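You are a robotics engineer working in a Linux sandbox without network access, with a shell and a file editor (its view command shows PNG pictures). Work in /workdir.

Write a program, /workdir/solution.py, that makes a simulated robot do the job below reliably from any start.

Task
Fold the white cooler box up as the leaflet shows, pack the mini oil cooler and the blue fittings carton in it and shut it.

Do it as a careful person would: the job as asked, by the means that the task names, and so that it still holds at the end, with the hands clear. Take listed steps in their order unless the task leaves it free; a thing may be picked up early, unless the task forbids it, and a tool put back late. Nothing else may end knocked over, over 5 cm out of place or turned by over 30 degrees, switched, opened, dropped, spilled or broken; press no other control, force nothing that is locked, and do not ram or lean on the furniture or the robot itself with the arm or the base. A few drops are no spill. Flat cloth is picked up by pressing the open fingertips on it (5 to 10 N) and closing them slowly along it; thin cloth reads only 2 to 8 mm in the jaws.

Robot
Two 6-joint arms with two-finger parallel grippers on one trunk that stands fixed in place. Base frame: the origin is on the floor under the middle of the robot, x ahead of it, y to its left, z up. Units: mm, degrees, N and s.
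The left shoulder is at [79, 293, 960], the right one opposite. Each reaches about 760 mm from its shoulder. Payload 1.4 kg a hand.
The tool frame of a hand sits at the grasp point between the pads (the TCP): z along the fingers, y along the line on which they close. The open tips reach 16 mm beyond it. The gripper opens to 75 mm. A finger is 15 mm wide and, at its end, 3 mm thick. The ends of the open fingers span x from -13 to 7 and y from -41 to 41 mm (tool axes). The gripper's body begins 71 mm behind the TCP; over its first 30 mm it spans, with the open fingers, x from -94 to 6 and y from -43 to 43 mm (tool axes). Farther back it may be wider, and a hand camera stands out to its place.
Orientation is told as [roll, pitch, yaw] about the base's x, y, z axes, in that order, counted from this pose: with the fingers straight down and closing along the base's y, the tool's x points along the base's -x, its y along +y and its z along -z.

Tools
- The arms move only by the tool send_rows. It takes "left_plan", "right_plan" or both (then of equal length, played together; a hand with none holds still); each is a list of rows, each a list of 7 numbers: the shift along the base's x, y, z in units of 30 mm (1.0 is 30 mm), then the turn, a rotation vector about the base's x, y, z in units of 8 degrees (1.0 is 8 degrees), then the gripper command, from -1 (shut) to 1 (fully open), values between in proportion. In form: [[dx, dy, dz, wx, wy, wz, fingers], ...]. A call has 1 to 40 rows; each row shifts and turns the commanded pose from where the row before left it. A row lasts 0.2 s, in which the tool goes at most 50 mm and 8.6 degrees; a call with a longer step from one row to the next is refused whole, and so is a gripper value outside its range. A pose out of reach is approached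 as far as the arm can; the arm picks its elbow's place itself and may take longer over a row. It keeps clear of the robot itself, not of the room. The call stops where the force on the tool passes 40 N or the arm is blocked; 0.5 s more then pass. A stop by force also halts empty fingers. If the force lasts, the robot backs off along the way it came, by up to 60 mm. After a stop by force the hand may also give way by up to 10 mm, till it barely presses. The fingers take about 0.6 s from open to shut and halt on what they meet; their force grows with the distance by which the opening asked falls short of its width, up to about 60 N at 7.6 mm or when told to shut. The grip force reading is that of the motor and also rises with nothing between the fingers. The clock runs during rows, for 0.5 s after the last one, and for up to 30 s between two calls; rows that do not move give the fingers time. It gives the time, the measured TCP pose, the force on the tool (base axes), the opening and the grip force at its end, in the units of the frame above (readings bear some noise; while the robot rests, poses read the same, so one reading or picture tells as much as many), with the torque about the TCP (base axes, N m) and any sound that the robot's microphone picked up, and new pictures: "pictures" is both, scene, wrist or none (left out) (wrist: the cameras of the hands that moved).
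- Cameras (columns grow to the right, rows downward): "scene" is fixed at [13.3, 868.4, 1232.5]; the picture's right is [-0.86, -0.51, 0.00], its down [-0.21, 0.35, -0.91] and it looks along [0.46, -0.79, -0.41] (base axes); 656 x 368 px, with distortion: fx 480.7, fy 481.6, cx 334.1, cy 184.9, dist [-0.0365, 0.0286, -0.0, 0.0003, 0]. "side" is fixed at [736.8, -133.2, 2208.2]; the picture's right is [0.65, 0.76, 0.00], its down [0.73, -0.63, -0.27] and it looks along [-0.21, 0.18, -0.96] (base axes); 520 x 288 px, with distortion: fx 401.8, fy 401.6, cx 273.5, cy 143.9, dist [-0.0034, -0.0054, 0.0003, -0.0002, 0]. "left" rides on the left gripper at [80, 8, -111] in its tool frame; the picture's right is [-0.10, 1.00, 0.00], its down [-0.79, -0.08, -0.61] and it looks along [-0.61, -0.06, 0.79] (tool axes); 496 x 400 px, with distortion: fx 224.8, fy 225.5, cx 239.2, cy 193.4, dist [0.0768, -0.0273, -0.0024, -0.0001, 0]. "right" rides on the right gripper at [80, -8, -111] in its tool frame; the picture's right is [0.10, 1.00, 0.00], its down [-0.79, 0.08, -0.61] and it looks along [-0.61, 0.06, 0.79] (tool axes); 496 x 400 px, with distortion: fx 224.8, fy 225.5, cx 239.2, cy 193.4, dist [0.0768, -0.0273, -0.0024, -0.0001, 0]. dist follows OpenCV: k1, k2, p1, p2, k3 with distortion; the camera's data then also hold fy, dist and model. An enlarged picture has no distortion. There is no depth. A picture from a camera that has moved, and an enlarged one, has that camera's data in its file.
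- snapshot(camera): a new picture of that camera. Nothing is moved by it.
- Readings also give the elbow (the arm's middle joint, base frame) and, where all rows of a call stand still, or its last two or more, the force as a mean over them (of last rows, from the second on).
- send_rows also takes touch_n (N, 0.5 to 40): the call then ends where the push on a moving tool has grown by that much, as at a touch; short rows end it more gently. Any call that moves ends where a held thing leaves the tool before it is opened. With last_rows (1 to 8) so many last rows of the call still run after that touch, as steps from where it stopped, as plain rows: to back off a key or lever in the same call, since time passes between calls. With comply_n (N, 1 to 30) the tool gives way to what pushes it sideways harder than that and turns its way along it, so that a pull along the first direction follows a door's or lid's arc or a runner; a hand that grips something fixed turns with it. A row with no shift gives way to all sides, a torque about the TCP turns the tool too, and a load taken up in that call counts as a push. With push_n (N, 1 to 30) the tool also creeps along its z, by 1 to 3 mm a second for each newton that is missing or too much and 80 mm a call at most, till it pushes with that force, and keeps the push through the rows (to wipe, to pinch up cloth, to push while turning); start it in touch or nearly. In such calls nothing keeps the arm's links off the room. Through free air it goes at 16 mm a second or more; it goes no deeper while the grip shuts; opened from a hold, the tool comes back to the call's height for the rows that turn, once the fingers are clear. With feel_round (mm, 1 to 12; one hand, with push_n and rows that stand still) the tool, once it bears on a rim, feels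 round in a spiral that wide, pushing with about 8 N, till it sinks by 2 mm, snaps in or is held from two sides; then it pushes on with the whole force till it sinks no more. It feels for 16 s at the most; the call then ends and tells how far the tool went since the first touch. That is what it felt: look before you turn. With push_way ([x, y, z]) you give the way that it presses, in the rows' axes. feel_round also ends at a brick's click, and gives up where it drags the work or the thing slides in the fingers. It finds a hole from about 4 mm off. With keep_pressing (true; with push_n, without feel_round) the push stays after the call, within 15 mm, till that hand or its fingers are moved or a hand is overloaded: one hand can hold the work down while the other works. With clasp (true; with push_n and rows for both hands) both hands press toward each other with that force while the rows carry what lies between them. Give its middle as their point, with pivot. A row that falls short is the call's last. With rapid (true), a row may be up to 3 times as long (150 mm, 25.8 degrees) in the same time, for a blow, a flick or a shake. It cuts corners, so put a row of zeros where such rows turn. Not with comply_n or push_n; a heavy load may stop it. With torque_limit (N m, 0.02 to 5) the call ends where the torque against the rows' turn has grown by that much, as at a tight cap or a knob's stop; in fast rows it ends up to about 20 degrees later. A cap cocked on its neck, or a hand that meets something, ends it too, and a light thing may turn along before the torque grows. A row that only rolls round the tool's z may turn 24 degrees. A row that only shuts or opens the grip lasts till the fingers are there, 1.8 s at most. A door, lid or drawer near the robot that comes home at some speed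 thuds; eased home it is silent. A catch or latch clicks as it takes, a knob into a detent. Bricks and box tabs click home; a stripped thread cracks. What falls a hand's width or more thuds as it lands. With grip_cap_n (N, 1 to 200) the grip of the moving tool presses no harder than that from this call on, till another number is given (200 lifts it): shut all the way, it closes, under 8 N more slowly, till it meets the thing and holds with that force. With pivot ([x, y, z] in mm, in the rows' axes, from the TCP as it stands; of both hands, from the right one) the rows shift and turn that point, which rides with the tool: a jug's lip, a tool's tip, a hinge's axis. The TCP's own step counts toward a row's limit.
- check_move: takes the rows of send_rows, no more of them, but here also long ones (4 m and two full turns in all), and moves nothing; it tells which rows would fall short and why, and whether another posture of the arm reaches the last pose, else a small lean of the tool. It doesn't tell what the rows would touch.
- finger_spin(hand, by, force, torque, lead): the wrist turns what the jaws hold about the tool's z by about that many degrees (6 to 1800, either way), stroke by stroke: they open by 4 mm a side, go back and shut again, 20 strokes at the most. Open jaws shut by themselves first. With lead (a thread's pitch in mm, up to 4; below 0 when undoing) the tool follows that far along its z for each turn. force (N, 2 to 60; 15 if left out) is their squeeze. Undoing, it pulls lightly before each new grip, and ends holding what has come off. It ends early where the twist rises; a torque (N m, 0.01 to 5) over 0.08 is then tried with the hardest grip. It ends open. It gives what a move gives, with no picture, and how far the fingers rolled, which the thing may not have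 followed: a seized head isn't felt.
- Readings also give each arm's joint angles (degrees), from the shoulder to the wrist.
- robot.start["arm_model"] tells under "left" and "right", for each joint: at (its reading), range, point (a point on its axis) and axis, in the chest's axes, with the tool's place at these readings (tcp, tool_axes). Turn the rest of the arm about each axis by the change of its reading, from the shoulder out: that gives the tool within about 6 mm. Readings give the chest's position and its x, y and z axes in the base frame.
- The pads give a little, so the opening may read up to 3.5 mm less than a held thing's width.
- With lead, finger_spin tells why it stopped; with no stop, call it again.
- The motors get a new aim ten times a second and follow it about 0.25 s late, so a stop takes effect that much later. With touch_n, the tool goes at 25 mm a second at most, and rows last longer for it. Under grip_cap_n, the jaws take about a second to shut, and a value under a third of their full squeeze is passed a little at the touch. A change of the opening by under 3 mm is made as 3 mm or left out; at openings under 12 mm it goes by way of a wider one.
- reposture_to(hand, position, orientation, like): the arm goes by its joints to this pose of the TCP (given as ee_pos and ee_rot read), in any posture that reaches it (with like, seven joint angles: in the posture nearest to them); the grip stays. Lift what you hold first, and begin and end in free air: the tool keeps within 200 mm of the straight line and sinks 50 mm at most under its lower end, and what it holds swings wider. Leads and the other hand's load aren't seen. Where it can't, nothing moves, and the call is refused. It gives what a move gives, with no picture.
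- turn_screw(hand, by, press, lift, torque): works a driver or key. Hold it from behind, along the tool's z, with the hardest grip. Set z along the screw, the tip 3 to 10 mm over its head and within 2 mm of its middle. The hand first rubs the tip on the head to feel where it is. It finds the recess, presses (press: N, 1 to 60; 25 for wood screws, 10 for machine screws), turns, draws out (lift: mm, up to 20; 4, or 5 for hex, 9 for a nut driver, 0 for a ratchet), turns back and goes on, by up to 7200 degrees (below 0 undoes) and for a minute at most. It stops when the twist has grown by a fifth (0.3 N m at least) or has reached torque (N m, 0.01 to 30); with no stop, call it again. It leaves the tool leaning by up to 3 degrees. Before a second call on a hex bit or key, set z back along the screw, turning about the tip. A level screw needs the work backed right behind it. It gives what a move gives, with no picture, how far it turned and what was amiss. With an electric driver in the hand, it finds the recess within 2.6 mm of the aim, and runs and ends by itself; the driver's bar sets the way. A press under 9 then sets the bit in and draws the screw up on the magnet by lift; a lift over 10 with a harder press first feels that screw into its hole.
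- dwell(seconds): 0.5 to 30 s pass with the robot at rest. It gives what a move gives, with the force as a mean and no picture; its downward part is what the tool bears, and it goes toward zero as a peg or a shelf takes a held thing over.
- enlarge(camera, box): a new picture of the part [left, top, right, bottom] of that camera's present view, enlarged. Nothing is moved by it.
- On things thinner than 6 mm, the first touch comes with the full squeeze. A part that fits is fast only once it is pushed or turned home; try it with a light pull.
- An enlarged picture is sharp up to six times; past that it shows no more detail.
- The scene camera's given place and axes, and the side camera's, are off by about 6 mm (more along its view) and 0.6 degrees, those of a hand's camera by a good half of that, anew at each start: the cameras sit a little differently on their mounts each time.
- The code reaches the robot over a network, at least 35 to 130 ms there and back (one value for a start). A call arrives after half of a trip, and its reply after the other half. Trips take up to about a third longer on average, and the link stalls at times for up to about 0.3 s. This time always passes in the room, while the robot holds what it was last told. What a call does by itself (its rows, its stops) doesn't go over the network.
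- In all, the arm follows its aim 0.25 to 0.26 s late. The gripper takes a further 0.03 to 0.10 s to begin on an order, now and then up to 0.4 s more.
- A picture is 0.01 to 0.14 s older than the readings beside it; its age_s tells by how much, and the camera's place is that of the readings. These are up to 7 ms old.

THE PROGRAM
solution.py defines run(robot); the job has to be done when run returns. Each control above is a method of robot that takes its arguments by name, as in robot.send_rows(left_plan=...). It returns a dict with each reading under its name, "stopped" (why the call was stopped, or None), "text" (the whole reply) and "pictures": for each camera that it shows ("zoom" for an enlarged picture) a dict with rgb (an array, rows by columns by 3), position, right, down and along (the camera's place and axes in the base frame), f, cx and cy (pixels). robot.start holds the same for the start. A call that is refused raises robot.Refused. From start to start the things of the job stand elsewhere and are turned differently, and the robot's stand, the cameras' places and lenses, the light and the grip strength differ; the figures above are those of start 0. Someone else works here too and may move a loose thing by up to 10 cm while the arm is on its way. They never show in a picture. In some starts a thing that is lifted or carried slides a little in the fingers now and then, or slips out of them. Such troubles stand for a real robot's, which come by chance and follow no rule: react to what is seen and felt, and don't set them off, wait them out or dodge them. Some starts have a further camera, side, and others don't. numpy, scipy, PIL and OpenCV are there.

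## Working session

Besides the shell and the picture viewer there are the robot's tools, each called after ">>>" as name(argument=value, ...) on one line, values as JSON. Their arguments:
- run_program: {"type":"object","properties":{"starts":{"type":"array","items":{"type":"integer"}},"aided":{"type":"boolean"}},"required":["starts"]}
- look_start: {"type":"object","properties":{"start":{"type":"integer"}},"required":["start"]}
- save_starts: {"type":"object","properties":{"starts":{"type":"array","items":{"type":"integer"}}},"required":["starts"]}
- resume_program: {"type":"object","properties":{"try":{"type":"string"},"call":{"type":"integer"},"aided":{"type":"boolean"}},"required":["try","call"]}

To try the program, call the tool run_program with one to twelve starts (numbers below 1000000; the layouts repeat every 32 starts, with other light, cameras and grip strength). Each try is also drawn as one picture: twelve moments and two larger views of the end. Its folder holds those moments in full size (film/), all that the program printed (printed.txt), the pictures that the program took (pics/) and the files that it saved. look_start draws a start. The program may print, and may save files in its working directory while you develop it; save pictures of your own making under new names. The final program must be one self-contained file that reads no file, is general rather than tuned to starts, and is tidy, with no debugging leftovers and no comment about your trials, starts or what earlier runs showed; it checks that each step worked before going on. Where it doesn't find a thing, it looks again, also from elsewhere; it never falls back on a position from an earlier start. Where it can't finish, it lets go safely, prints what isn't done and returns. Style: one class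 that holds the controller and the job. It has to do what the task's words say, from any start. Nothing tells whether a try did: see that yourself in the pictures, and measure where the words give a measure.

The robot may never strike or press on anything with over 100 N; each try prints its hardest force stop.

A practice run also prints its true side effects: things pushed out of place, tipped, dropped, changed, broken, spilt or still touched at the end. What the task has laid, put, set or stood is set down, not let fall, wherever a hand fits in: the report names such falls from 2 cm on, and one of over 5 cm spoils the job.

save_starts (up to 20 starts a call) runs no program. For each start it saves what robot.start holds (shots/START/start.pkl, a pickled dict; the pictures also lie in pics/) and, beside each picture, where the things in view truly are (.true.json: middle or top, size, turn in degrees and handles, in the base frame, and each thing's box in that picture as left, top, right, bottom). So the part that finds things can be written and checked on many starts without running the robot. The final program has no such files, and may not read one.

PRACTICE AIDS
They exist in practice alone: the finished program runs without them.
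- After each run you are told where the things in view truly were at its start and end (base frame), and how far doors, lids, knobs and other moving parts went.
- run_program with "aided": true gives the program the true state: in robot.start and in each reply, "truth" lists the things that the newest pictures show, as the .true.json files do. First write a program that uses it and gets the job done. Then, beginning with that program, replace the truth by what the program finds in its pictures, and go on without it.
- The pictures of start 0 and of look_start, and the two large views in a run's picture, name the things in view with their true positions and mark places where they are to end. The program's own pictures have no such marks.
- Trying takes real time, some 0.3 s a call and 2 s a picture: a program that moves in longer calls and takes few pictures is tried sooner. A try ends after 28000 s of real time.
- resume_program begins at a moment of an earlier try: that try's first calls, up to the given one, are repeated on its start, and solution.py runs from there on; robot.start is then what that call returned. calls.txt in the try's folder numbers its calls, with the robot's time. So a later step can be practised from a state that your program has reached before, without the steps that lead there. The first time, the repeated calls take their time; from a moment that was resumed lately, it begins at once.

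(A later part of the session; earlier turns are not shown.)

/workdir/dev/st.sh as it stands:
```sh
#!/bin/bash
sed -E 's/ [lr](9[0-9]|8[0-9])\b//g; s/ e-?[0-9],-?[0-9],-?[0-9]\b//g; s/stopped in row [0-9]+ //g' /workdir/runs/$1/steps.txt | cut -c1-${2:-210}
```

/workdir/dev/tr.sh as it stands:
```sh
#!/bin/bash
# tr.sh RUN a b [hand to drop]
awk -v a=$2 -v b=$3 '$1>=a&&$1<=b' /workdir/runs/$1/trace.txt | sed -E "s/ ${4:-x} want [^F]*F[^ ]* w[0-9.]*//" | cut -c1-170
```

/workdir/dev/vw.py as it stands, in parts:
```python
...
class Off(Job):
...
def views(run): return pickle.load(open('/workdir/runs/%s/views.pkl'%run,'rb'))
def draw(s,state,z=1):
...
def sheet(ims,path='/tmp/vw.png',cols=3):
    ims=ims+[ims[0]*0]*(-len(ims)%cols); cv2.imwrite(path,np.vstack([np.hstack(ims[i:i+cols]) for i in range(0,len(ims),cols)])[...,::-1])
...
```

>>> run_program(starts=[0,1,3,4], aided=true)

```text
start 0: the program ran to its end; ended at 878 s after 555 calls; force stops 0; side effects: none; picture: runs/072_start0/film.png
truly, at the start (base frame, mm): white cooler box middle [494.0, 169.0, 741.0], turned -20.0 degrees; mini oil cooler middle [511.0, -96.0, 753.0], turned -24.0 degrees; white cooler box inside top [494.0, 171.0, 743.0], turned -20.0 degrees; blue fittings carton middle [360.0, -95.0, 753.0], turned -100.0 degrees; white cooler box left side middle [387.0, 209.0, 741.0], turned to 0.0 degrees (shut 90.0, open 0.0); white cooler box left front ear middle [353.0, 118.0, 741.0], turned to -0.0 degrees (shut 90.0, open 0.0); white cooler box left back ear middle [419.0, 296.0, 741.0], turned to 0.0 degrees (shut 90.0, open 0.0); white cooler box front wall middle [461.0, 81.0, 741.0], turned to -0.0 degrees (shut 90.0, open 0.0); white cooler box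 wall top middle [452.0, 56.0, 741.0], turned to -0.0 degrees (shut 90.0, open 0.0); white cooler box inner wall middle [443.0, 33.0, 741.0], turned to 0.0 degrees (shut 90.0, open 0.0); white cooler box back wall middle [526.0, 258.0, 741.0], turned to -0.0 degrees (shut 90.0, open 0.0); white cooler box left lid wing middle [461.0, 380.0, 741.0], turned to 0.0 degrees (shut 90.0, open 0.0); white cooler box right side middle [601.0, 130.0, 741.0], turned to 0.0 degrees (shut 90.0, open 0.0); white cooler box right front ear middle [567.0, 39.0, 741.0], turned to -0.0 degrees (shut 90.0, open 0.0); white cooler box lid middle [557.0, 341.0, 741.0], turned to 0.0 degrees (shut 90.0, open 0.0); white cooler box right back ear middle [633.0, 218.0, 741.0], turned to 0.0 degrees (shut 90.0, open 0.0)
truly, at the end (base frame, mm): white cooler box middle [409.0, 60.0, 741.0], turned 12.0 degrees; mini oil cooler middle [404.0, 84.0, 756.0], turned 13.0 degrees; white cooler box inside top [408.0, 62.0, 743.0], turned 12.0 degrees; blue fittings carton middle [390.0, 28.0, 756.0], turned -167.0 degrees; white cooler box left back ear middle [330.0, 113.0, 764.0], turned to 89.8 degrees (shut 90.0, open 0.0); white cooler box back wall middle [394.0, 131.0, 764.0], turned to 87.4 degrees (shut 90.0, open 0.0); white cooler box lid middle [407.0, 67.0, 783.0], turned to 95.4 degrees (shut 90.0, open 0.0); white cooler box left lid wing middle [323.0, 47.0, 766.0], turned to 92.6 degrees (shut 90.0, open 0.0); white cooler box left side middle [319.0, 41.0, 764.0], turned to 89.7 degrees (shut 90.0, open 0.0); white cooler box right back ear middle [459.0, 141.0, 764.0], turned to 89.8 degrees (shut 90.0, open 0.0); white cooler box left front ear middle [361.0, -20.0, 764.0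], turned to 89.6 degrees (shut 90.0, open 0.0); white cooler box wall top middle [423.0, -7.0, 787.0], turned to 78.8 degrees (shut 90.0, open 0.0); white cooler box front wall middle [424.0, -10.0, 764.0], turned to 89.5 degrees (shut 90.0, open 0.0); white cooler box inner wall middle [422.0, -3.0, 766.0], turned to 100.1 degrees (shut 90.0, open 0.0); white cooler box right lid wing middle [492.0, 83.0, 766.0], turned to 93.3 degrees (shut 90.0, open 0.0); white cooler box lid flap middle [421.0, 1.0, 762.0], turned to 84.2 degrees (shut 90.0, open 0.0)
truly, parts that move: white cooler box left side turns from 90 (shut) to 0 (open) degrees: 0 at the start, 0 to 141 on the way, 89.7 at the end; white cooler box left front ear turns from 90 (shut) to 0 (open) degrees: -0 at the start, -10.1 to 151.9 on the way, 89.6 at the end; white cooler box left back ear turns from 90 (shut) to 0 (open) degrees: 0 at the start, -10.4 to 151.3 on the way, 89.8 at the end; white cooler box front wall turns from 90 (shut) to 0 (open) degrees: -0 at the start, -0.2 to 91.3 on the way, 89.5 at the end; white cooler box wall top turns from 90 (shut) to 0 (open) degrees: -0 at the start, -0.1 to 97.9 on the way, 78.8 at the end; white cooler box inner wall turns from 90 (shut) to 0 (open) degrees: 0 at the start, -1.3 to 108.3 on the way, 100.1 at the end; white cooler box back wall turns from 90 (shut) to 0 (open) degrees: -0 at the start, -2.3 to 90.6 on the way, 87.4 at the end; white cooler box left lid wing turns from 90 (shut) to 0 (open) degrees: 0 at the start, -0.1 to 159.5 on the way, 92.6 at the end
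 DONE t874 real 1455

start 1: the program ran to its end; ended at 901 s after 561 calls; force stops 1, the hardest at 40 N; side effects: none; picture: runs/072_start1/film.png
truly, at the start (base frame, mm): white cooler box middle [459.0, 56.0, 741.0], turned 17.0 degrees; mini oil cooler middle [700.0, -159.0, 753.0], turned -178.0 degrees; white cooler box inside top [459.0, 58.0, 743.0], turned 17.0 degrees; blue fittings carton middle [406.0, -182.0, 753.0], turned -140.0 degrees; white cooler box left back ear middle [323.0, 113.0, 741.0], turned to 0.0 degrees (shut 90.0, open 0.0); white cooler box left lid wing middle [307.0, 205.0, 741.0], turned to 0.0 degrees (shut 90.0, open 0.0); white cooler box left side middle [350.0, 24.0, 741.0], turned to 0.0 degrees (shut 90.0, open 0.0); white cooler box back wall middle [432.0, 147.0, 741.0], turned to -0.0 degrees (shut 90.0, open 0.0); white cooler box left front ear middle [378.0, -69.0, 741.0], turned to -0.0 degrees (shut 90.0, open 0.0); white cooler box lid middle [407.0, 232.0, 741.0], turned to 0.0 degrees (shut 90.0, open 0.0); white cooler box lid flap middle [383.0, 313.0, 741.0], turned to 0.0 degrees (shut 90.0, open 0.0); white cooler box inner wall middle [501.0, -83.0, 741.0], turned to 0.0 degrees (shut 90.0, open 0.0); white cooler box wall top middle [494.0, -59.0, 741.0], turned to -0.0 degrees (shut 90.0, open 0.0); white cooler box front wall middle [486.0, -34.0, 741.0], turned to -0.0 degrees (shut 90.0, open 0.0); white cooler box right back ear middle [542.0, 178.0, 741.0], turned to 0.0 degrees (shut 90.0, open 0.0); white cooler box right lid wing middle [506.0, 264.0, 741.0], turned to 0.0 degrees (shut 90.0, open 0.0)
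truly, at the end (base frame, mm): white cooler box middle [352.0, 38.0, 741.0], turned 11.0 degrees; mini oil cooler middle [700.0, -159.0, 753.0], turned -178.0 degrees; white cooler box inside top [351.0, 40.0, 743.0], turned 11.0 degrees; blue fittings carton middle [398.0, -250.0, 753.0], turned -179.0 degrees; white cooler box inner wall middle [367.0, -42.0, 795.0], turned to 74.0 degrees (shut 90.0, open 0.0); white cooler box wall top middle [370.0, -60.0, 781.0], turned to 22.5 degrees (shut 90.0, open 0.0); white cooler box left back ear middle [271.0, 94.0, 767.0], turned to 87.2 degrees (shut 90.0, open 0.0); white cooler box left front ear middle [300.0, -42.0, 767.0], turned to 87.8 degrees (shut 90.0, open 0.0); white cooler box lid middle [318.0, 218.0, 742.0], turned to -0.5 degrees (shut 90.0, open 0.0); white cooler box back wall middle [334.0, 131.0, 742.0], turned to 0.4 degrees (shut 90.0, open 0.0); white cooler box right back ear middle [406.0, 122.0, 766.0], turned to 81.0 degrees (shut 90.0, open 0.0); white cooler box front wall middle [367.0, -46.0, 759.0], turned to 52.4 degrees (shut 90.0, open 0.0); white cooler box left lid wing middle [215.0, 202.0, 742.0], turned to 0.2 degrees (shut 90.0, open 0.0); white cooler box lid flap middle [302.0, 301.0, 742.0], turned to 0.1 degrees (shut 90.0, open 0.0); white cooler box left side middle [259.0, 21.0, 764.0], turned to 83.6 degrees (shut 90.0, open 0.0); white cooler box right lid wing middle [420.0, 240.0, 742.0], turned to 0.2 degrees (shut 90.0, open 0.0)
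truly, parts that move: white cooler box left back ear turns from 90 (shut) to 0 (open) degrees: 0 at the start, -10.7 to 152.5 on the way, 87.2 at the end; white cooler box left lid wing turns from 90 (shut) to 0 (open) degrees: 0 at the start, 0 to 0.3 on the way, 0.2 at the end; white cooler box left side turns from 90 (shut) to 0 (open) degrees: 0 at the start, 0 to 141.1 on the way, 83.6 at the end; white cooler box back wall turns from 90 (shut) to 0 (open) degrees: -0 at the start, -1.6 to 7.8 on the way, 0.4 at the end; white cooler box left front ear turns from 90 (shut) to 0 (open) degrees: -0 at the start, -10.4 to 151.7 on the way, 87.8 at the end; white cooler box lid turns from 90 (shut) to 0 (open) degrees: 0 at the start, -0.5 to 1.3 on the way, -0.5 at the end; white cooler box lid flap turns from 90 (shut) to 0 (open) degrees: 0 at the start, -0.1 to 0.1 on the way, 0.1 at the end; white cooler box inner wall turns from 90 (shut) to 0 (open) degrees: 0 at the start, -0.8 to 128.7 on the way, 74 at the end
 UNFINISHED Unfinished('lock the front wall') t896 real 1514

start 3: the program ran to its end; ended at 859 s after 557 calls; force stops 1, the hardest at 40 N; side effects: none; picture: runs/072_start3/film.png
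truly, at the start (base frame, mm): white cooler box middle [465.0, 88.0, 741.0], turned -75.0 degrees; mini oil cooler middle [471.0, -151.0, 753.0], turned 165.0 degrees; white cooler box inside top [466.0, 88.0, 743.0], turned -75.0 degrees; blue fittings carton middle [305.0, -159.0, 753.0], turned -102.0 degrees; white cooler box left front ear middle [341.0, 172.0, 741.0], turned to -0.0 degrees (shut 90.0, open 0.0); white cooler box inner wall middle [324.0, 49.0, 741.0], turned to 0.0 degrees (shut 90.0, open 0.0); white cooler box wall top middle [349.0, 56.0, 741.0], turned to -0.0 degrees (shut 90.0, open 0.0); white cooler box front wall middle [374.0, 63.0, 741.0], turned to -0.0 degrees (shut 90.0, open 0.0); white cooler box left side middle [434.0, 198.0, 741.0], turned to 0.0 degrees (shut 90.0, open 0.0); white cooler box right front ear middle [402.0, -48.0, 741.0], turned to -0.0 degrees (shut 90.0, open 0.0); white cooler box left back ear middle [525.0, 222.0, 741.0], turned to 0.0 degrees (shut 90.0, open 0.0); white cooler box right side middle [495.0, -22.0, 741.0], turned to 0.0 degrees (shut 90.0, open 0.0); white cooler box back wall middle [555.0, 113.0, 741.0], turned to -0.0 degrees (shut 90.0, open 0.0); white cooler box right back ear middle [585.0, 3.0, 741.0], turned to 0.0 degrees (shut 90.0, open 0.0); white cooler box left lid wing middle [616.0, 237.0, 741.0], turned to 0.0 degrees (shut 90.0, open 0.0); white cooler box lid middle [641.0, 136.0, 741.0], turned to 0.0 degrees (shut 90.0, open 0.0)
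truly, at the end (base frame, mm): white cooler box middle [413.0, 49.0, 741.0], turned 10.0 degrees; mini oil cooler middle [412.0, 75.0, 756.0], turned -169.0 degrees; white cooler box inside top [413.0, 51.0, 743.0], turned 10.0 degrees; white cooler box left back ear middle [336.0, 105.0, 764.0], turned to 89.8 degrees (shut 90.0, open 0.0); white cooler box back wall middle [401.0, 121.0, 764.0], turned to 87.4 degrees (shut 90.0, open 0.0); white cooler box lid middle [412.0, 56.0, 783.0], turned to 95.4 degrees (shut 90.0, open 0.0); white cooler box left lid wing middle [328.0, 39.0, 766.0], turned to 93.8 degrees (shut 90.0, open 0.0); white cooler box left side middle [323.0, 33.0, 764.0], turned to 89.7 degrees (shut 90.0, open 0.0); white cooler box right back ear middle [467.0, 128.0, 764.0], turned to 89.8 degrees (shut 90.0, open 0.0); white cooler box left front ear middle [363.0, -29.0, 764.0], turned to 89.6 degrees (shut 90.0, open 0.0); white cooler box wall top middle [425.0, -18.0, 787.0], turned to 79.6 degrees (shut 90.0, open 0.0); white cooler box front wall middle [426.0, -21.0, 764.0], turned to 89.5 degrees (shut 90.0, open 0.0); white cooler box inner wall middle [425.0, -15.0, 766.0], turned to 99.3 degrees (shut 90.0, open 0.0); white cooler box right lid wing middle [497.0, 69.0, 766.0], turned to 93.5 degrees (shut 90.0, open 0.0); white cooler box lid flap middle [424.0, -10.0, 762.0], turned to 84.3 degrees (shut 90.0, open 0.0); white cooler box right side middle [503.0, 65.0, 764.0], turned to 89.7 degrees (shut 90.0, open 0.0)
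truly, parts that move: white cooler box left front ear turns from 90 (shut) to 0 (open) degrees: -0 at the start, -14.7 to 151 on the way, 89.6 at the end; white cooler box inner wall turns from 90 (shut) to 0 (open) degrees: 0 at the start, -1.3 to 109.6 on the way, 99.3 at the end; white cooler box wall top turns from 90 (shut) to 0 (open) degrees: -0 at the start, -0 to 97.4 on the way, 79.6 at the end; white cooler box front wall turns from 90 (shut) to 0 (open) degrees: -0 at the start, -0.2 to 91.7 on the way, 89.5 at the end; white cooler box left side turns from 90 (shut) to 0 (open) degrees: 0 at the start, 0 to 143.2 on the way, 89.7 at the end; white cooler box right front ear turns from 90 (shut) to 0 (open) degrees: -0 at the start, -9 to 151.9 on the way, 89.6 at the end; white cooler box left back ear turns from 90 (shut) to 0 (open) degrees: 0 at the start, -15.1 to 151.2 on the way, 89.8 at the end; white cooler box right side turns from 90 (shut) to 0 (open) degrees: 0 at the start, -0.1 to 140.5 on the way, 89.7 at the end
 DONE t856 real 1445

start 4: the program ran to its end; ended at 868 s after 555 calls; force stops 0; side effects: none; picture: runs/072_start4/film.png
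truly, at the start (base frame, mm): white cooler box middle [341.0, 77.0, 741.0], turned -64.0 degrees; mini oil cooler middle [477.0, -191.0, 753.0], turned 104.0 degrees; white cooler box inside top [342.0, 78.0, 743.0], turned -64.0 degrees; blue fittings carton middle [317.0, -184.0, 753.0], turned 137.0 degrees; white cooler box left side middle [291.0, 179.0, 741.0], turned to 0.0 degrees (shut 90.0, open 0.0); white cooler box front wall middle [256.0, 35.0, 741.0], turned to -0.0 degrees (shut 90.0, open 0.0); white cooler box left front ear middle [204.0, 137.0, 741.0], turned to -0.0 degrees (shut 90.0, open 0.0); white cooler box back wall middle [425.0, 118.0, 741.0], turned to -0.0 degrees (shut 90.0, open 0.0); white cooler box left back ear middle [375.0, 220.0, 741.0], turned to 0.0 degrees (shut 90.0, open 0.0); white cooler box wall top middle [233.0, 24.0, 741.0], turned to -0.0 degrees (shut 90.0, open 0.0); white cooler box inner wall middle [210.0, 13.0, 741.0], turned to -0.0 degrees (shut 90.0, open 0.0); white cooler box right side middle [391.0, -26.0, 741.0], turned to 0.0 degrees (shut 90.0, open 0.0); white cooler box right front ear middle [304.0, -68.0, 741.0], turned to -0.0 degrees (shut 90.0, open 0.0); white cooler box right back ear middle [475.0, 16.0, 741.0], turned to 0.0 degrees (shut 90.0, open 0.0); white cooler box lid middle [505.0, 157.0, 741.0], turned to -0.0 degrees (shut 90.0, open 0.0); white cooler box left lid wing middle [462.0, 252.0, 741.0], turned to 0.0 degrees (shut 90.0, open 0.0)
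truly, at the end (base frame, mm): white cooler box middle [414.0, 51.0, 741.0], turned 11.0 degrees; mini oil cooler middle [409.0, 76.0, 756.0], turned 11.0 degrees; white cooler box inside top [414.0, 52.0, 743.0], turned 11.0 degrees; blue fittings carton middle [396.0, 19.0, 756.0], turned -169.0 degrees; white cooler box left back ear middle [336.0, 106.0, 764.0], turned to 89.4 degrees (shut 90.0, open 0.0); white cooler box back wall middle [400.0, 122.0, 764.0], turned to 87.6 degrees (shut 90.0, open 0.0); white cooler box lid middle [413.0, 58.0, 783.0], turned to 95.2 degrees (shut 90.0, open 0.0); white cooler box left lid wing middle [328.0, 39.0, 766.0], turned to 90.9 degrees (shut 90.0, open 0.0); white cooler box left side middle [324.0, 33.0, 764.0], turned to 89.6 degrees (shut 90.0, open 0.0); white cooler box right back ear middle [466.0, 131.0, 764.0], turned to 89.4 degrees (shut 90.0, open 0.0); white cooler box left front ear middle [365.0, -28.0, 764.0], turned to 89.6 degrees (shut 90.0, open 0.0); white cooler box wall top middle [427.0, -17.0, 787.0], turned to 79.1 degrees (shut 90.0, open 0.0); white cooler box front wall middle [427.0, -20.0, 764.0], turned to 89.5 degrees (shut 90.0, open 0.0); white cooler box inner wall middle [426.0, -13.0, 766.0], turned to 99.8 degrees (shut 90.0, open 0.0); white cooler box right lid wing middle [498.0, 72.0, 766.0], turned to 90.5 degrees (shut 90.0, open 0.0); white cooler box lid flap middle [425.0, -8.0, 762.0], turned to 84.4 degrees (shut 90.0, open 0.0)
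truly, parts that move: white cooler box left side turns from 90 (shut) to 0 (open) degrees: 0 at the start, 0 to 141.2 on the way, 89.6 at the end; white cooler box front wall turns from 90 (shut) to 0 (open) degrees: -0 at the start, -0.2 to 92.3 on the way, 89.5 at the end; white cooler box left front ear turns from 90 (shut) to 0 (open) degrees: -0 at the start, -10.5 to 151.7 on the way, 89.6 at the end; white cooler box back wall turns from 90 (shut) to 0 (open) degrees: -0 at the start, -0.6 to 90.6 on the way, 87.6 at the end; white cooler box left back ear turns from 90 (shut) to 0 (open) degrees: 0 at the start, -10.8 to 151.1 on the way, 89.4 at the end; white cooler box wall top turns from 90 (shut) to 0 (open) degrees: -0 at the start, -0 to 98.4 on the way, 79.1 at the end; white cooler box inner wall turns from 90 (shut) to 0 (open) degrees: -0 at the start, -0.3 to 109.8 on the way, 99.8 at the end; white cooler box right side turns from 90 (shut) to 0 (open) degrees: 0 at the start, 0 to 141.1 on the way, 89.6 at the end
 DONE t864 real 1455
```

```bash
cd /workdir; dev/st.sh 072_start1 230; echo; dev/st.sh 072_start0 170
```

```text
 ffl1 ffr1 mini@700,-159,753,-178,0 blue@406,-182,753,-140,0 edges 300,-320 B459,56,17 e8,-14,-2 [16 t15]
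 >375,40,-52 >428,0,-46 >428,0,-46 shiftblu:R(0,-1,0,24) blue@406,-182,753,-140,0 blue@398,-250,753,-179,0 B459,56,17 e8,-13,-2 [34 t46]
 slid to 446,14,-15 B441,30,-13 e10,-12,-1 [43 t60]
 slid to 428,0,-46 l57 r3 B427,12,-47 e-7,-20,-1 [52 t72]
 nipLS:R(0,0,-1,50) r2! TROUBLE(something is not where it was) r1! l28 r45 B427,12,-46 e1,-20,-2 [58 t81]
 nipLS:R(48,0,-1,50) r75 B429,11,-46 LS25+0 [73 t103]
 turnLS:R(0,22,-1,15) B428,16,-46 LS83+1 [89 t131]
 >375,40,-52 carry:L(LS,20,0,1) l34 l70 B367,51,-50 e11,-6,-1 [101 t149]
 nipRS:L(0,0,-1,50) l70 l0! STOP110((left hand): the arm was blocked) TROUBLE((left hand): the arm w) B363,56,-51 e13,-13,-2 [113 t166]
 nipRS:R(48,0,1,50) STOP124((right hand): the held thing lef) TROUBLE((right hand): the held) B363,57,-51 e10,-15,-2 RS19+2 [127 t187]
 turnRS:R(0,-12,1,15) r71 r59 B374,55,-52 e11,-12,-2 RB-3+3 RF-3+3 RS84-1 [143 t217]
 >355,45,2 carry:L(LS,20,15,1) l49 l40 B342,54,4 e17,-11,-2 [157 t237]
 earRF:R(0,1,0,152) r54 r53 B342,54,4 e11,-12,-2 RF86+0 [175 t271]
 earLF:R(0,-1,28,152) r59 B341,54,4 e11,-13,-2 LF88-0 [192 t308]
 earLB:L(0,-1,28,152) l37 l49 B341,54,4 e12,-12,-2 LB88-1 [213 t350]
 earRB:L(0,1,0,152) l30 l25 B338,55,7 e14,-16,-3 RB82-0 [230 t384]
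 nipWT:L(26,-7,1,42) l16 l30 STOP241((left hand): the arm was blocked) TROUBLE((left hand): the arm w) B338,53,7 e16,-18,-3 WT10+1 [244 t403]
 nipWT:L(26,0,1,42) l59 l26 B340,52,7 e16,-22,-3 IW4-4 WT16+3 [259 t426]
 hoistWT:R(0,0,1,15,75) r65 r77 r78 B341,51,7 e13,-21,-4 IW6-6 FW39+2 [277 t456]
 roll:R(20,0,-1) l76 r76 r64 DECIDE(50,38,40) r79 B342,50,7 e14,-19,-3 IW31+8 WT57-20 FW52+0 RESCUE [309 t502]
 roll:R(0,0,-1) l68 r72 r71 DECIDE(50,38,40) B343,49,8 e14,-18,-3 IW70-34 WT45-10 RESCUE [340 t552]
 roll:R(-20,25,-1) l59 r79 r33 DECIDE(50,38,40) B344,49,8 e14,-18,-3 IW74-37 WT22+14 RESCUE [374 t604]
 roll:R(0,25,-1) l71 r52! DECIDE(50,38,55) B346,48,9 e14,-18,-3 IW74-14 WT23+13 RESCUE [404 t648]
 roll:R(-20,0,-1) l67 r73 r53! STOP427((left hand): the force on the too) TROUBLE((left hand): the force ) DECIDE(50,38,40) B346,41,9 e13,-19,-3 IW74-31 WT23+20 FW44-1 RESCUE [435 t698]
 roll:R(20,12,-1) l66 r69 DECIDE(50,38,70) B347,40,9 e14,-18,-3 IW74-9 WT22+9 FW52-0 RESCUE [470 t755]
 roll:R(0,12,-1) l67 r60 DECIDE(50,38,55) B349,40,10 e14,-18,-3 IW74-13 WT22+14 RESCUE [501 t804]
 roll:R(-20,12,-1) l67 r78 r31! DECIDE(50,38,55) B350,39,10 e14,-18,-3 IW74-13 WT22+13 RESCUE [529 t845]
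 roll:R(-20,-12,-1) l65 r69 r50! DECIDE(50,38,55) B352,38,11 e14,-18,-3 IW74-13 WT22+13 RESCUE [561 t896]
 UNFINISHED Unfinished('lock the front wall')

 ffl1 ffr0 ffr1 r0! mini@511,-96,753,-24,0 blue@360,-95,753,-100,0 edges 195,-225 B494,169,-20 [18 t16]
 >385,220,-105+via >375,215,-80 >375,215,-80 slid to 427,183,-51 B452,187,-47 [27 t38]
 slid to 375,215,-80 B394,209,-75 [36 t52]
 nipLS:L(0,0,-1,50) l76 B394,209,-75 LS19+0 [52 t76]
 >360,135,-85 slid to 360,135,-85 B369,143,-85 [61 t93]
 turnLS:L(48,22,-1,15) B369,146,-85 LS83-1 [74 t119]
 >385,220,-105 carry:L(LS,20,0,-1) B386,223,-103 [85 t133]
 nipRS:L(0,0,1,50) B386,224,-103 RS25+0 [96 t151]
 turnRS:L(0,-22,1,15) B391,220,-103 RS84+0 [111 t178]
 >355,45,2 shiftmin:R(12,-1,0,24) mini@511,-96,753,-24,0 STOP123((right hand): the held thing left) TROUBLE((right hand): the held ) STOP124((right hand): the force on th
 shiftmin:R(0,-1,0,24) r0 mini@509,-98,753,-24,0 r59 mini@489,-171,753,1,0 B391,220,-103 [147 t225]
 shiftblu:R(0,-1,0,24) blue@360,-95,753,-100,0 r0! blue@328,-175,753,-179,0 B391,220,-103 [165 t251]
 carry:R(RS,20,30,-1) B354,48,4 [180 t270]
 earRF:R(-12,1,0,152) r77 B355,48,4 RF87+0 [198 t303]
 earLF:R(-12,-1,28,152) B353,47,3 LF88+0 [217 t341]
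 earLB:L(0,-1,28,152) l73 B354,48,4 LB88-0 [235 t378]
 earRB:L(0,1,0,152) l55 l38 B354,49,4 RB85-0 [256 t415]
 nipWT:L(26,-7,1,42) l73 B351,50,5 [267 t434]
 nipWT:L(26,0,1,42) B353,58,5 WT8+1 RF82+5 [280 t454]
 nipWT:R(26,-7,1,42) B345,62,9 WT12+6 IW7-7 RESCUE [292 t474]
 hoistWT:R(0,0,1,15,75) l77 r73 B346,60,9 FW39+1 IW8-7 RF87-1 [311 t507]
 roll:R(20,0,-1) l70 r60 HEARD(click, click) DECIDE(90,80,99) B347,60,10 LS89-2 FW90+0 WT77+2 IW102-3 RS89+1 [340 t552]
 shiftmin:R(12,-1,0,24) r0! mini@489,-171,753,1,0 r0! mini@344,85,756,9,0 B347,60,10 [356 t578]
 shiftblu:R(0,-1,0,24) blue@328,-175,753,-179,0 r26 r79 blue@326,28,756,-170,0 B347,60,10 LF90-6 [376 t601]
 >528,70,54 carry:L(RS,20,-15,1) l59 l69 B524,76,55 [387 t617]
 nipRW:L(0,0,-1,50) B525,76,55 RW26+0 [401 t637]
 turnRW:L(0,12,-1,28) B530,78,54 e-0,-10,-2 RW95+0 [416 t664]
 nipLW:L(0,0,1,50) l69 B531,78,54 e-1,-10,-2 LW27+0 [431 t685]
 turnLW:L(-20,0,1,15) l70 l67 B531,78,54 LW94-0 [446 t712]
 nipTK:L(0,0,-1,34) l69 l75 B531,78,54 e-1,-11,-2 TK18+0 [461 t735]
 turnTK:L(30,0,-1,15) l59 l58 l50! B531,76,53 TK53+0 [479 t758]
 >410,50,10 carry:R(LS,20,0,-1) r71 r56 r71 B410,57,12 [492 t777]
 liftRW:L(0,0,-1,0.15) l66 l62 l78 B410,57,12 BW25+1 [510 t806]
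 push:L(0,-15,-90,32) l79 tuck:R(0,12,-1) stop:L(0,0,-1) DECIDE(88,93,86) B409,60,12 BW87+1 RS90+6 LID95+0 RB90-4 TK84+2 [555 t874]
 DONE
```

```bash
cd /workdir; dev/st.sh 072_start3 150; echo; dev/st.sh 072_start4 150; grep -n "STOP12" runs/072_start0/steps.txt | cut -c1-500; dev/tr.sh 072_start0 118 128; grep STOPTEXT runs/072_start0/trace.txt | cut -c1-300
```

```text
 ffl1 ffr1 mini@471,-151,753,165,0 blue@305,-159,753,-102,0 edges 245,-300 B465,88,-75 [16 t14]
 >375,110,-48 >360,135,-85 >360,135,-85 slid to 360,135,-85 r0! B375,126,-84 [25 t35]
 nipLS:L(0,0,-1,50) STOP34((left hand): the force on the to) TROUBLE((left hand): the force) B376,121,-84 LS20+0 [37 t51]
 turnLS:L(0,12,-1,15) B374,127,-85 LS84-2 [53 t80]
 >375,110,-48 carry:L(LS,20,0,-1) B379,110,-49 [67 t95]
 nipRS:L(0,0,1,50) l76 B378,112,-49 RS12+0 [82 t116]
 nipRS:L(0,0,-1,50) l67 l56 STOP89((left hand): the arm was blocked) TROUBLE((left hand): the arm w) B379,111,-49 RS29+0 [92 t134]
 turnRS:R(0,-22,1,15) B380,116,-50 RS83-1 [107 t163]
 >355,45,2 shiftmin:R(0,-1,0,24) r0! mini@471,-151,753,165,0 r0! r0! mini@476,-226,753,178,0 r42 B380,116,-50 [129 t189]
 shiftblu:R(0,-1,0,24) blue@305,-159,753,-102,0 r0! blue@296,-217,753,-92,0 B380,116,-50 [148 t214]
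 carry:L(LS,20,15,1) B359,41,1 [162 t233]
 earRF:R(-12,1,0,152) r68 B360,41,1 RF87+0 [182 t269]
 earLF:R(-12,-1,28,152) r75 B358,40,1 LF87+0 [201 t308]
 earLB:L(0,-1,28,152) r78 B358,42,1 LB88+0 [220 t346]
 earRB:L(0,1,0,152) l54 l19 B359,44,2 RB86+0 [238 t380]
 nipWT:L(26,0,1,42) l69 B359,49,2 WT8-1 RF82+5 [252 t401]
 nipWT:L(26,-7,1,42) B359,51,2 IW5-5 WT11+4 [263 t418]
 nipWT:L(26,0,1,34) B360,51,2 IW7-7 WT13+5 RESCUE [274 t435]
 hoistWT:R(0,-12,1,15,75) B360,51,2 IW10-6 FW36+1 [294 t468]
 roll:R(20,0,-1) TROUBLE(the wall is not in the fingers) DECIDE(50,38,70) l73 B358,79,2 IW11+58 WT40-3 FW52+0 RESCUE [321 t500]
 roll:R(20,12,-1) l70 r74 HEARD(click, click) DECIDE(90,80,99) B359,80,3 IW100-1 WT79+0 FW90+0 LS89-1 RS89+1 [353 t550]
 shiftmin:R(12,-1,0,24) r0! mini@476,-226,753,178,0 r0! mini@362,103,756,-176,0 B359,80,3 [369 t574]
 shiftblu:R(0,1,180,24) r0! blue@296,-217,753,-92,0 r0! r69 blue@341,50,756,3,0 B359,80,3 [387 t597]
 >528,70,54 carry:L(RS,-25,-30,1) l70 l64 B524,60,52 [399 t614]
 nipRW:L(0,0,-1,50) l58 B525,59,52 RW26+0 [413 t634]
 turnRW:L(0,12,-1,28) B528,58,51 RW95-0 [427 t659]
 nipLW:L(0,0,1,50) l68 B528,58,51 LW27+0 [440 t679]
 turnLW:L(0,0,1,28) B525,55,52 LW96-0 [453 t702]
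 nipTK:L(0,0,1,42) l65 B527,54,52 TK22+1 [466 t722]
 turnTK:L(30,-12,-1,15) l69 B528,53,52 TK53-2 [480 t745]
 >410,50,10 carry:R(LS,20,0,-1) r73 r59 r67 B411,47,9 [495 t765]
 liftTK:L(0,15,-1,0.72) r74 l74 B411,47,9 BW27+1 TK47+4 [512 t793]
 push:L(0,0,-90,32) r79 l75 tuck:R(0,12,-1) stop:L(0,0,-1) DECIDE(88,93,86) B413,49,10 RS90+6 BW87+1 RB90-3 LID95+0 TK84+2 [557 t856]
 DONE

 ffl1 ffr1 r0! r71 mini@477,-191,753,104,0 blue@317,-184,753,137,0 edges 160,-305 B341,77,-64 [16 t16]
 >375,110,-48 >360,135,-85 >375,110,-48 slid to 375,110,-48 B387,111,-47 [25 t36]
 nipRS:L(0,0,1,50) B387,112,-47 RS14-2 [40 t60]
 nipRS:L(0,0,-1,50) l37 l73 B385,115,-48 RS34+0 [53 t85]
 turnRS:R(0,-22,1,15) B387,121,-48 RS83-1 [67 t114]
 >360,135,-85 carry:R(RS,20,15,-1) r51 B362,131,-84 [82 t130]
 nipLS:L(0,0,-1,50) l77 B363,130,-85 LS26+0 [97 t152]
 turnLS:L(0,12,-1,15) B364,138,-84 LS83-2 [110 t177]
 >355,45,2 shiftmin:R(0,1,180,24) r0! mini@477,-191,753,104,0 r0! mini@499,-218,753,1,0 B364,138,-84 [128 t204]
 shiftblu:R(0,-1,0,24) r0! blue@317,-184,753,137,0 r0! r49 blue@304,-221,753,-180,0 B364,138,-84 [147 t227]
 carry:R(RS,20,30,-1) B360,47,3 [158 t243]
 earRF:R(-12,1,0,152) r64 r68 B361,47,3 RF88+0 [179 t278]
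 earLF:R(0,-1,28,152) B359,47,3 LF88+0 [198 t316]
 earLB:L(0,-1,28,152) r59 B358,47,3 LB87+0 [217 t354]
 earRB:L(0,1,0,152) l59 l71 B359,49,3 RB88+0 [235 t388]
 nipWT:L(26,0,1,42) l76 B359,55,3 WT7+0 RF83+4 [248 t409]
 nipWT:L(26,-7,1,42) l77 l78 B358,60,3 WT10+6 IW8-8 RESCUE [260 t428]
 hoistWT:R(0,0,1,15,75) B358,60,3 FW39+2 RF87-0 [276 t456]
 roll:R(20,0,-1) TROUBLE(the wall is not in the fingers) DECIDE(50,38,70) l71 B355,91,3 FW52+0 WT38-3 IW11+57 RESCUE [300 t487]
 roll:R(-20,25,-1) l71 r67 HEARD(click, click) DECIDE(90,80,99) B355,91,3 LS89-1 FW90-0 WT79+0 IW100-1 RS89+1 [330 t534]
 shiftmin:R(12,-1,0,24) r0! mini@499,-218,753,1,0 r0! mini@354,114,756,4,0 B355,91,3 [348 t561]
 shiftblu:R(0,-1,0,24) r49 blue@304,-221,753,-180,0 r32! STOP358((right hand): the held thing left) TROUBLE((right hand): the held ) r68 blue!15 blue!
 shiftblu:R(0,-1,0,24) blue@365,-65,753,-178,0 r77 blue@334,61,756,-177,0 B355,91,3 [380 t600]
 >528,70,54 carry:L(RS,20,-15,1) l56 l53 l57 B528,62,54 [393 t617]
 nipRW:L(0,0,-1,50) l76 l52 l76 B528,62,54 RW26+1 [407 t638]
 turnRW:L(0,12,-1,28) B529,61,54 RW93-0 [419 t661]
 nipLW:L(0,0,1,50) l78 B529,61,55 LW27+0 [432 t680]
 turnLW:L(-20,0,1,15) l78 B530,62,54 LW93-0 [446 t706]
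 nipTK:L(0,0,1,34) l76 B530,62,54 TK16+1 [461 t728]
 turnTK:L(0,-22,-1,28) l50 B533,61,55 TK48+1 [475 t751]
 >410,50,10 carry:L(LS,20,-15,1) l78 l52 l76 B413,49,11 [489 t769]
 liftTK:L(35,15,-1,0.72) r60 l79 B414,49,11 BW26+1 TK43+5 [507 t798]
 push:L(0,0,-90,32) l78 tuck:R(0,12,-1) stop:L(0,0,-1) DECIDE(88,93,86) B414,51,11 BW88+0 RS90+6 LID95+1 TK84+2 [555 t864]
 DONE
10: >355,45,2 shiftmin:R(12,-1,0,24) r97 mini@511,-96,753,-24,0 e1,2,2 r99 STOP123(stopped in row 3 (right hand): the held thing left) TROUBLE(stopped in row 3 (right hand): the held ) STOP124(stopped in row 3 (right hand): the force on the to) r99 mini@509,-98,753,-24,0 e-1,1,4 B391,220,-103 e2,-7,-2 [127 t201]
118 t187 r want 279,190,44 at 276,192,46 F1,0,1 w72.0 |  B391,220,-103 t0
119 t188 r want 279,190,44 at 277,193,45 F3,-3,1 w72.0 |  B391,220,-103 t0
120 t189 r want 279,190,44 at 280,188,41 F2,-3,-1 w72.0 |  B391,220,-103 t0
121 t190 r want 279,190,8 at 280,186,4 F1,-0,-1 w72.0 |  B391,220,-103 t0
122 t193 r want 279,190,8 at 280,186,1 F1,0,-2 w48.3 |  B391,220,-103 t0
123 STOPTEXT time: 194.7 | left_ee_pos: [363.6, 325.5, 913.1] | left_ee_rot: [0.7, 2.7, 3.5] | left_wrist_force: [-0.8, 0.0, -0.6] | left_moment: [0.01, -0.06, 0.02] | le
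123 t195 r want 279,190,78 at 278,191,81 F-1,1,1 w32.5 |  B391,220,-103 t0
124 STOPTEXT time: 198.6 | left_ee_pos: [363.9, 325.5, 913.1] | left_ee_rot: [0.8, 2.6, 3.4] | left_wrist_force: [0.2, -0.2, 0.0] | left_moment: [0.03, 0.04, 0.02] | left
124 t199 r want 278,191,4 at 279,188,27 F-1,-1,-0 w0.0 |  B391,220,-103 t0
125 t200 r want 279,183,59 at 278,183,56 F0,-0,0 w12.0 |  B391,220,-103 t0
126 t201 r want 279,183,70 at 279,182,66 F-2,0,2 w12.0 |  B391,220,-103 t0
128 t205 l want -97,-50,158 at -96,-50,156 F-1,0,-0 w19.9 r want 281,187,70 at 282,185,63 F-3,5,0 w72.2 |  B391,220,-103 t0
123 STOPTEXT time: 194.7 | left_ee_pos: [363.6, 325.5, 913.1] | left_ee_rot: [0.7, 2.7, 3.5] | left_wrist_force: [-0.8, 0.0, -0.6] | left_moment: [0.01, -0.06, 0.02] | left_width: 19.9 | left_grip_force: 0.0 | left_joint angles: [-4.3, 20.9, 0.0, 95.7, 66.2, 90.7, -0.8] | left_elbow: [173.9, 308.0, 
124 STOPTEXT time: 198.6 | left_ee_pos: [363.9, 325.5, 913.1] | left_ee_rot: [0.8, 2.6, 3.4] | left_wrist_force: [0.2, -0.2, 0.0] | left_moment: [0.03, 0.04, 0.02] | left_width: 19.9 | left_grip_force: 0.0 | left_joint angles: [-4.2, 20.8, 0.0, 95.7, 66.1, 90.8, -0.8] | left_elbow: [173.9, 308.0, 12
```

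```bash
cd /workdir; OMP_NUM_THREADS=1 python3 -c "
import sys;sys.path.insert(0,'dev')
from vw import *
V=views('072_start1'); print([(r['n'],r['name'][0]) for r in V][:70]); print(V[-1]['card'])
ims=[]
for n,h in((52,'right'),(55,'right'),(58,'left'),(217,'left'),(233,'left'),(16,'right')):
    r=min((r for r in V if r['name']==h),key=lambda r:abs(r['n']-n)); s=Off(r); ims.append(draw(s,r['after']))
sheet(ims)"
```

```text
[(6, 'l'), (7, 'r'), (9, 'l'), (10, 'r'), (12, 'l'), (13, 'r'), (15, 'l'), (16, 'r'), (18, 'r'), (22, 'r'), (34, 'r'), (37, 'l'), (37, 'r'), (43, 'l'), (43, 'r'), (46, 'l'), (46, 'r'), (52, 'l'), (52, 'r'), (54, 'r'), (55, 'r'), (58, 'l'), (58, 'r'), (60, 'r'), (64, 'r'), (73, 'r'), (75, 'r'), (79, 'r'), (89, 'r'), (91, 'l'), (93, 'l'), (101, 'l'), (103, 'l'), (107, 'l'), (113, 'l'), (115, 'r'), (119, 'r'), (127, 'r'), (129, 'r'), (133, 'r'), (143, 'r'), (145, 'l'), (149, 'l'), (157, 'l'), (160, 'l'), (160, 'r'), (167, 'r'), (175, 'l'), (175, 'r'), (178, 'l'), (178, 'r'), (182, 'r'), (192, 'l'), (192, 'r'), (195, 'r'), (195, 'l'), (203, 'l'), (213, 'l'), (213, 'r'), (216, 'r'), (216, 'l'), (222, 'l'), (230, 'l'), (230, 'r'), (232, 'l'), (236, 'l'), (244, 'l'), (246, 'l'), (250, 'l'), (259, 'l')]
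{'left': array([221., 222., 207.]), 'right': array([191., 187., 174.])}
```

View /tmp/vw.png

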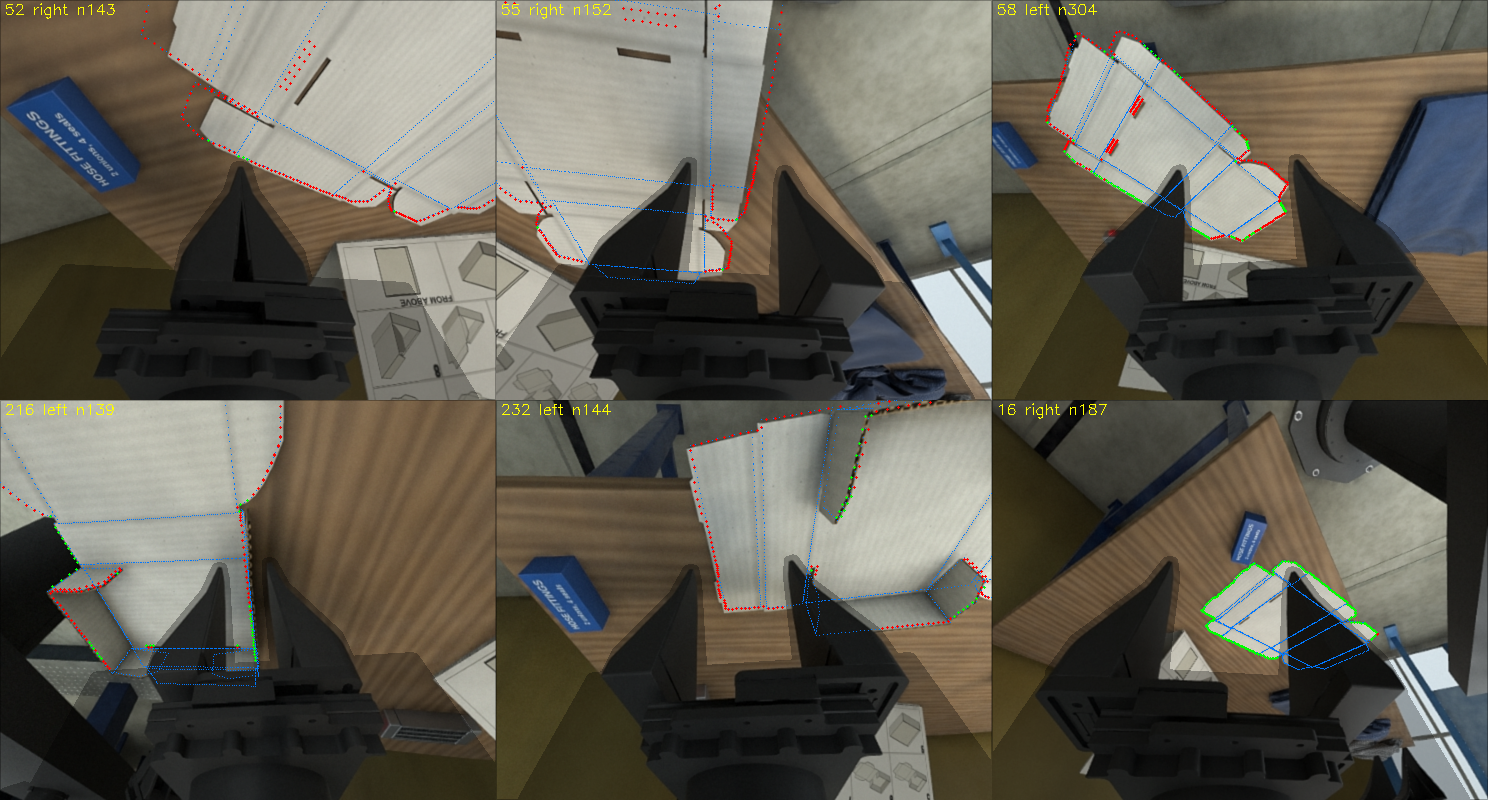

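```bash
cd /workdir; dev/tr.sh 072_start1 44 53; echo; dev/tr.sh 072_start4 240 248; echo; dev/tr.sh 072_start4 252 260; echo; dev/tr.sh 072_start0 260 267;  echo; dev/tr.sh 072_start4 280 300; dev/tr.sh 072_start4 310 326
```

```text
44 t62 l want -45,267,68 at -46,264,67 F-2,-1,1 w0.0 r want 115,-95,68 at 113,-96,68 F4,2,-1 w0.0 |  B441,30,-13 t0
47 t65 l want -176,232,1 at -179,230,2 F4,0,-13 w0.0 r want 151,8,1 at 149,4,0 F1,1,-12 w0.0 |  B441,30,-13 t0
48 t70 l want -45,267,1 at -19,278,-3 F4,-0,-4 w0.0 r want 115,-95,1 at 107,-106,-0 F-3,-6,-12 w0.0 |  B427,12,-47 t0
49 t71 l want -19,278,-3 at -18,282,-0 F1,1,-13 w0.0 r want 107,-106,-0 at 110,-102,2 F-1,0,-12 w0.0 |  B427,12,-47 t0
50 t72 l want -19,278,68 at -21,275,64 F-0,-1,1 w0.0 r want 107,-106,68 at 105,-105,71 F1,0,1 w0.0 |  B427,12,-47 t0
53 t77 l want -275,185,158 at -283,180,155 F0,0,1 w0.0 r want -85,-0,70 at -87,1,72 F-0,-1,-1 w57.6 |  B427,12,-46 t0

240 t395 l want -26,-111,13 at -25,-110,12 F1,-2,0 w63.3 |  B359,49,3 t0
242 t397 l want -26,-111,13 at -26,-110,12 F2,-2,-0 w63.3 |  B359,49,3 t0
243 t399 l want -26,-111,1 at -23,-112,-1 F0,-1,-21 w63.0 |  B359,49,3 t0
244 t402 l want -26,-111,2 at -25,-103,-9 F0,4,-13 w33.9 | WT7 RF84 B360,50,4 t0
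246 t408 l want -26,-111,36 at -26,-109,37 F2,-4,0 w71.8 | RF83 B359,55,3 t0
247 t409 l want -26,-111,73 at -27,-107,68 F0,0,0 w71.8 |  B359,55,3 t0

252 t414 l want -26,-111,13 at -26,-111,13 F-2,2,-0 w63.0 |  B359,55,3 t0
254 t415 l want -26,-111,13 at -27,-111,13 F1,-1,-0 w63.0 |  B359,55,3 t0
255 t417 l want -26,-111,1 at -27,-110,-0 F1,-4,-20 w62.6 |  B359,55,3 t0
256 t421 l want -26,-111,1 at -28,-107,-6 F-1,5,-12 w43.0 | WT28 IW25 B359,52,3 t0
258 t427 l want -26,-111,37 at -29,-109,37 F1,-2,-1 w69.6 | WT10 IW8 B358,60,3 t0
259 t428 l want -26,-111,72 at -29,-108,69 F-1,0,1 w69.6 |  B358,60,3 t0

261 t422 l want -26,-111,13 at -25,-110,13 F-1,0,-1 w63.4 |  B354,49,4 t0
262 t424 l want -26,-111,1 at -28,-106,1 F1,-5,-22 w63.0 |  B354,49,4 t0
263 t427 l want -26,-111,1 at -26,-101,-8 F0,-0,-15 w35.9 | WT3 IW-1 B352,49,5 t0
265 t433 l want -26,-111,37 at -26,-110,35 F1,-4,-0 w71.2 | LF88 B351,50,5 t0
266 t434 l want -26,-111,72 at -27,-108,64 F1,-1,2 w71.2 |  B351,50,5 t0

280 t463 l want 0,30,15 at -0,31,15 F-0,-1,-1 w0.0 |  B358,60,3 t0
281 t465 l want 0,30,1 at -7,34,-3 F1,-2,-21 w0.0 |  B358,60,3 t0
282 t466 l want 0,30,1 at -6,35,-3 F1,0,-21 w0.0 r want 20,-136,44 at 20,-137,43 F-1,1,-0 w36.8 |  B358,60,3 t0
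284 t468 l want -0,30,1 at -6,35,-3 F2,-1,-22 w0.0 r want 20,-137,44 at 20,-137,43 F-0,-1,-2 w36.8 |  B358,60,3 t0
285 t469 l want -0,30,1 at -7,34,-3 F1,0,-22 w0.0 r want 20,-116,57 at 18,-116,56 F1,0,3 w36.8 | FW45 B358,60,3 t0
286 t470 l want -0,30,1 at -6,34,-3 F2,-1,-22 w0.0 r want 20,-60,70 at 17,-63,66 F3,2,-1 w36.8 | FW91 LF91 WT15 IW11 RF92 B358,60,3 t0
287 t472 l want -0,30,1 at -6,34,-3 F1,-2,-20 w0.0 r want 20,-51,63 at 17,-56,62 F1,5,-5 w36.8 | FW92 LF108 WT27 IW18 RF105 B358,60,3 t0
288 t473 l want -0,30,1 at -6,35,-4 F0,-0,-20 w0.0 r want 20,-49,54 at 17,-55,58 F2,2,-8 w31.1 | LF109 WT34 IW21 B358,60,3 t0
289 t475 l want -0,30,1 at -6,35,-4 F0,1,-20 w0.0 r want 20,-48,45 at 17,-52,52 F1,2,-10 w31.1 | LF107 WT55 RF104 B358,60,3 t0
290 t476 l want -0,30,1 at -6,35,-4 F1,1,-21 w0.0 r want 20,-48,36 at 17,-52,50 F1,1,-14 w31.1 | WT57 IW23 B358,60,3 t0
291 t478 l want -0,30,1 at -6,35,-4 F1,1,-21 w0.0 r want 20,-47,24 at 17,-51,49 F2,3,-19 w30.8 | WT59 IW24 B358,60,3 t0
292 t479 l want -0,30,1 at -6,34,-3 F1,-1,-21 w0.0 r want 20,-61,22 at 18,-50,49 F1,3,-11 w0.0 | LS86 FW91 LF99 WT71 IW14 RS86 RF99 B358,60,3 t0
293 t481 l want -8,49,24 at -8,49,25 F0,0,1 w0.0 |  B358,60,3 t0
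294 t483 r want 20,-61,55 at 18,-62,58 F-2,-2,-0 w13.6 | LS84 FW59 LF88 WT40 IW11 RS84 RF88 B355,89,3 t0
295 t484 l want -8,49,105 at -8,49,107 F-0,0,1 w0.0 r want 20,-61,110 at 19,-60,109 F-2,-2,1 w13.6 | FW52 WT38 B355,91,3 t0
296 t487 l want -33,111,239 at -33,111,239 F2,-1,2 w74.9 r want -49,-229,239 at -51,-229,240 F-2,-1,-1 w74.5 |  B355,91,3 t0
311 t507 l want 0,30,2 at 2,33,-1 F0,1,-20 w0.0 r want -20,-113,67 at -20,-112,67 F-0,0,0 w36.4 |  B355,91,3 t0
312 t508 l want 0,30,2 at 2,33,-1 F0,0,-21 w0.0 r want -20,-89,66 at -21,-89,65 F1,1,-2 w36.4 | FW61 B355,91,3 t0
313 t510 l want 0,30,2 at 2,33,-1 F-0,1,-20 w0.0 r want -20,-50,62 at -22,-53,59 F2,3,-3 w36.4 | FW91 LF96 WT50 IW12 RF96 B355,91,3 t0
314 t511 l want 0,30,2 at 1,32,-1 F1,-0,-19 w0.0 r want -20,-51,63 at -22,-52,58 F-1,2,-2 w36.4 | WT53 IW14 B355,91,3 t0
315 t512 l want 0,30,2 at 2,34,-1 F-0,2,-21 w0.0 r want -20,-49,54 at -22,-53,52 F1,1,-6 w31.1 | FW90 WT65 IW16 B355,91,3 t0
316 t514 l want 0,30,2 at 2,34,-1 F1,1,-20 w0.0 r want -20,-48,45 at -23,-52,46 F1,-0,-9 w31.1 | LS87 FW91 WT75 IW20 RS87 B355,91,3 t0
317 t515 l want 0,30,2 at 2,34,-1 F1,1,-20 w0.0 r want -20,-48,36 at -22,-54,36 F-0,-1,-9 w30.8 | LS91 LF93 WT98 IW25 RS91 RF93 B355,91,3 t0
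318 t517 l want 0,30,2 at 2,33,-1 F1,-0,-21 w0.0 r want -20,-47,24 at -26,-47,17 F0,-1,-5 w30.8 | IW46 B355,91,3 t0
319 t518 l want 0,30,2 at 2,33,-1 F-0,-1,-20 w0.0 r want -20,-61,22 at -24,-54,17 F-0,4,0 w19.9 | FW89 LF90 WT97 IW62 RF90 B355,91,3 t0
320 t523 l want 0,30,2 at 1,32,-1 F0,-1,-19 w0.0 r want -20,-61,22 at -24,-58,18 F0,3,1 w8.8 | LS88 FW90 WT70 IW110 RS88 B355,91,3 t0
321 t524 l want 0,30,2 at 1,32,-1 F0,-0,-20 w0.0 r want -20,-62,21 at -25,-59,17 F2,7,-5 w9.4 | WT74 IW106 B355,91,3 t0
322 t526 l want 0,30,2 at 1,32,-1 F1,-1,-21 w0.0 r want -20,-63,20 at -25,-60,15 F1,7,-4 w11.9 | WT80 IW101 B355,91,3 t0
323 t527 l want 0,30,2 at 1,32,-1 F1,-2,-21 w0.0 r want -20,-62,21 at -24,-59,17 F-0,2,-0 w9.4 |  B355,91,3 t0
324 t530 l want 0,30,2 at 2,33,-1 F-1,-0,-20 w0.0 r want -20,-62,76 at -21,-61,74 F0,-1,1 w31.8 | FW90 IW100 B355,91,3 t0
325 t532 l want 0,30,106 at 3,29,106 F0,-0,0 w0.0 r want -20,-62,107 at -21,-61,105 F-1,1,0 w31.8 |  B355,91,3 t0
326 t534 l want -32,78,239 at -30,78,239 F0,0,1 w74.9 r want -50,-262,239 at -50,-262,239 F-2,-1,0 w74.9 |  B355,91,3 t0
```

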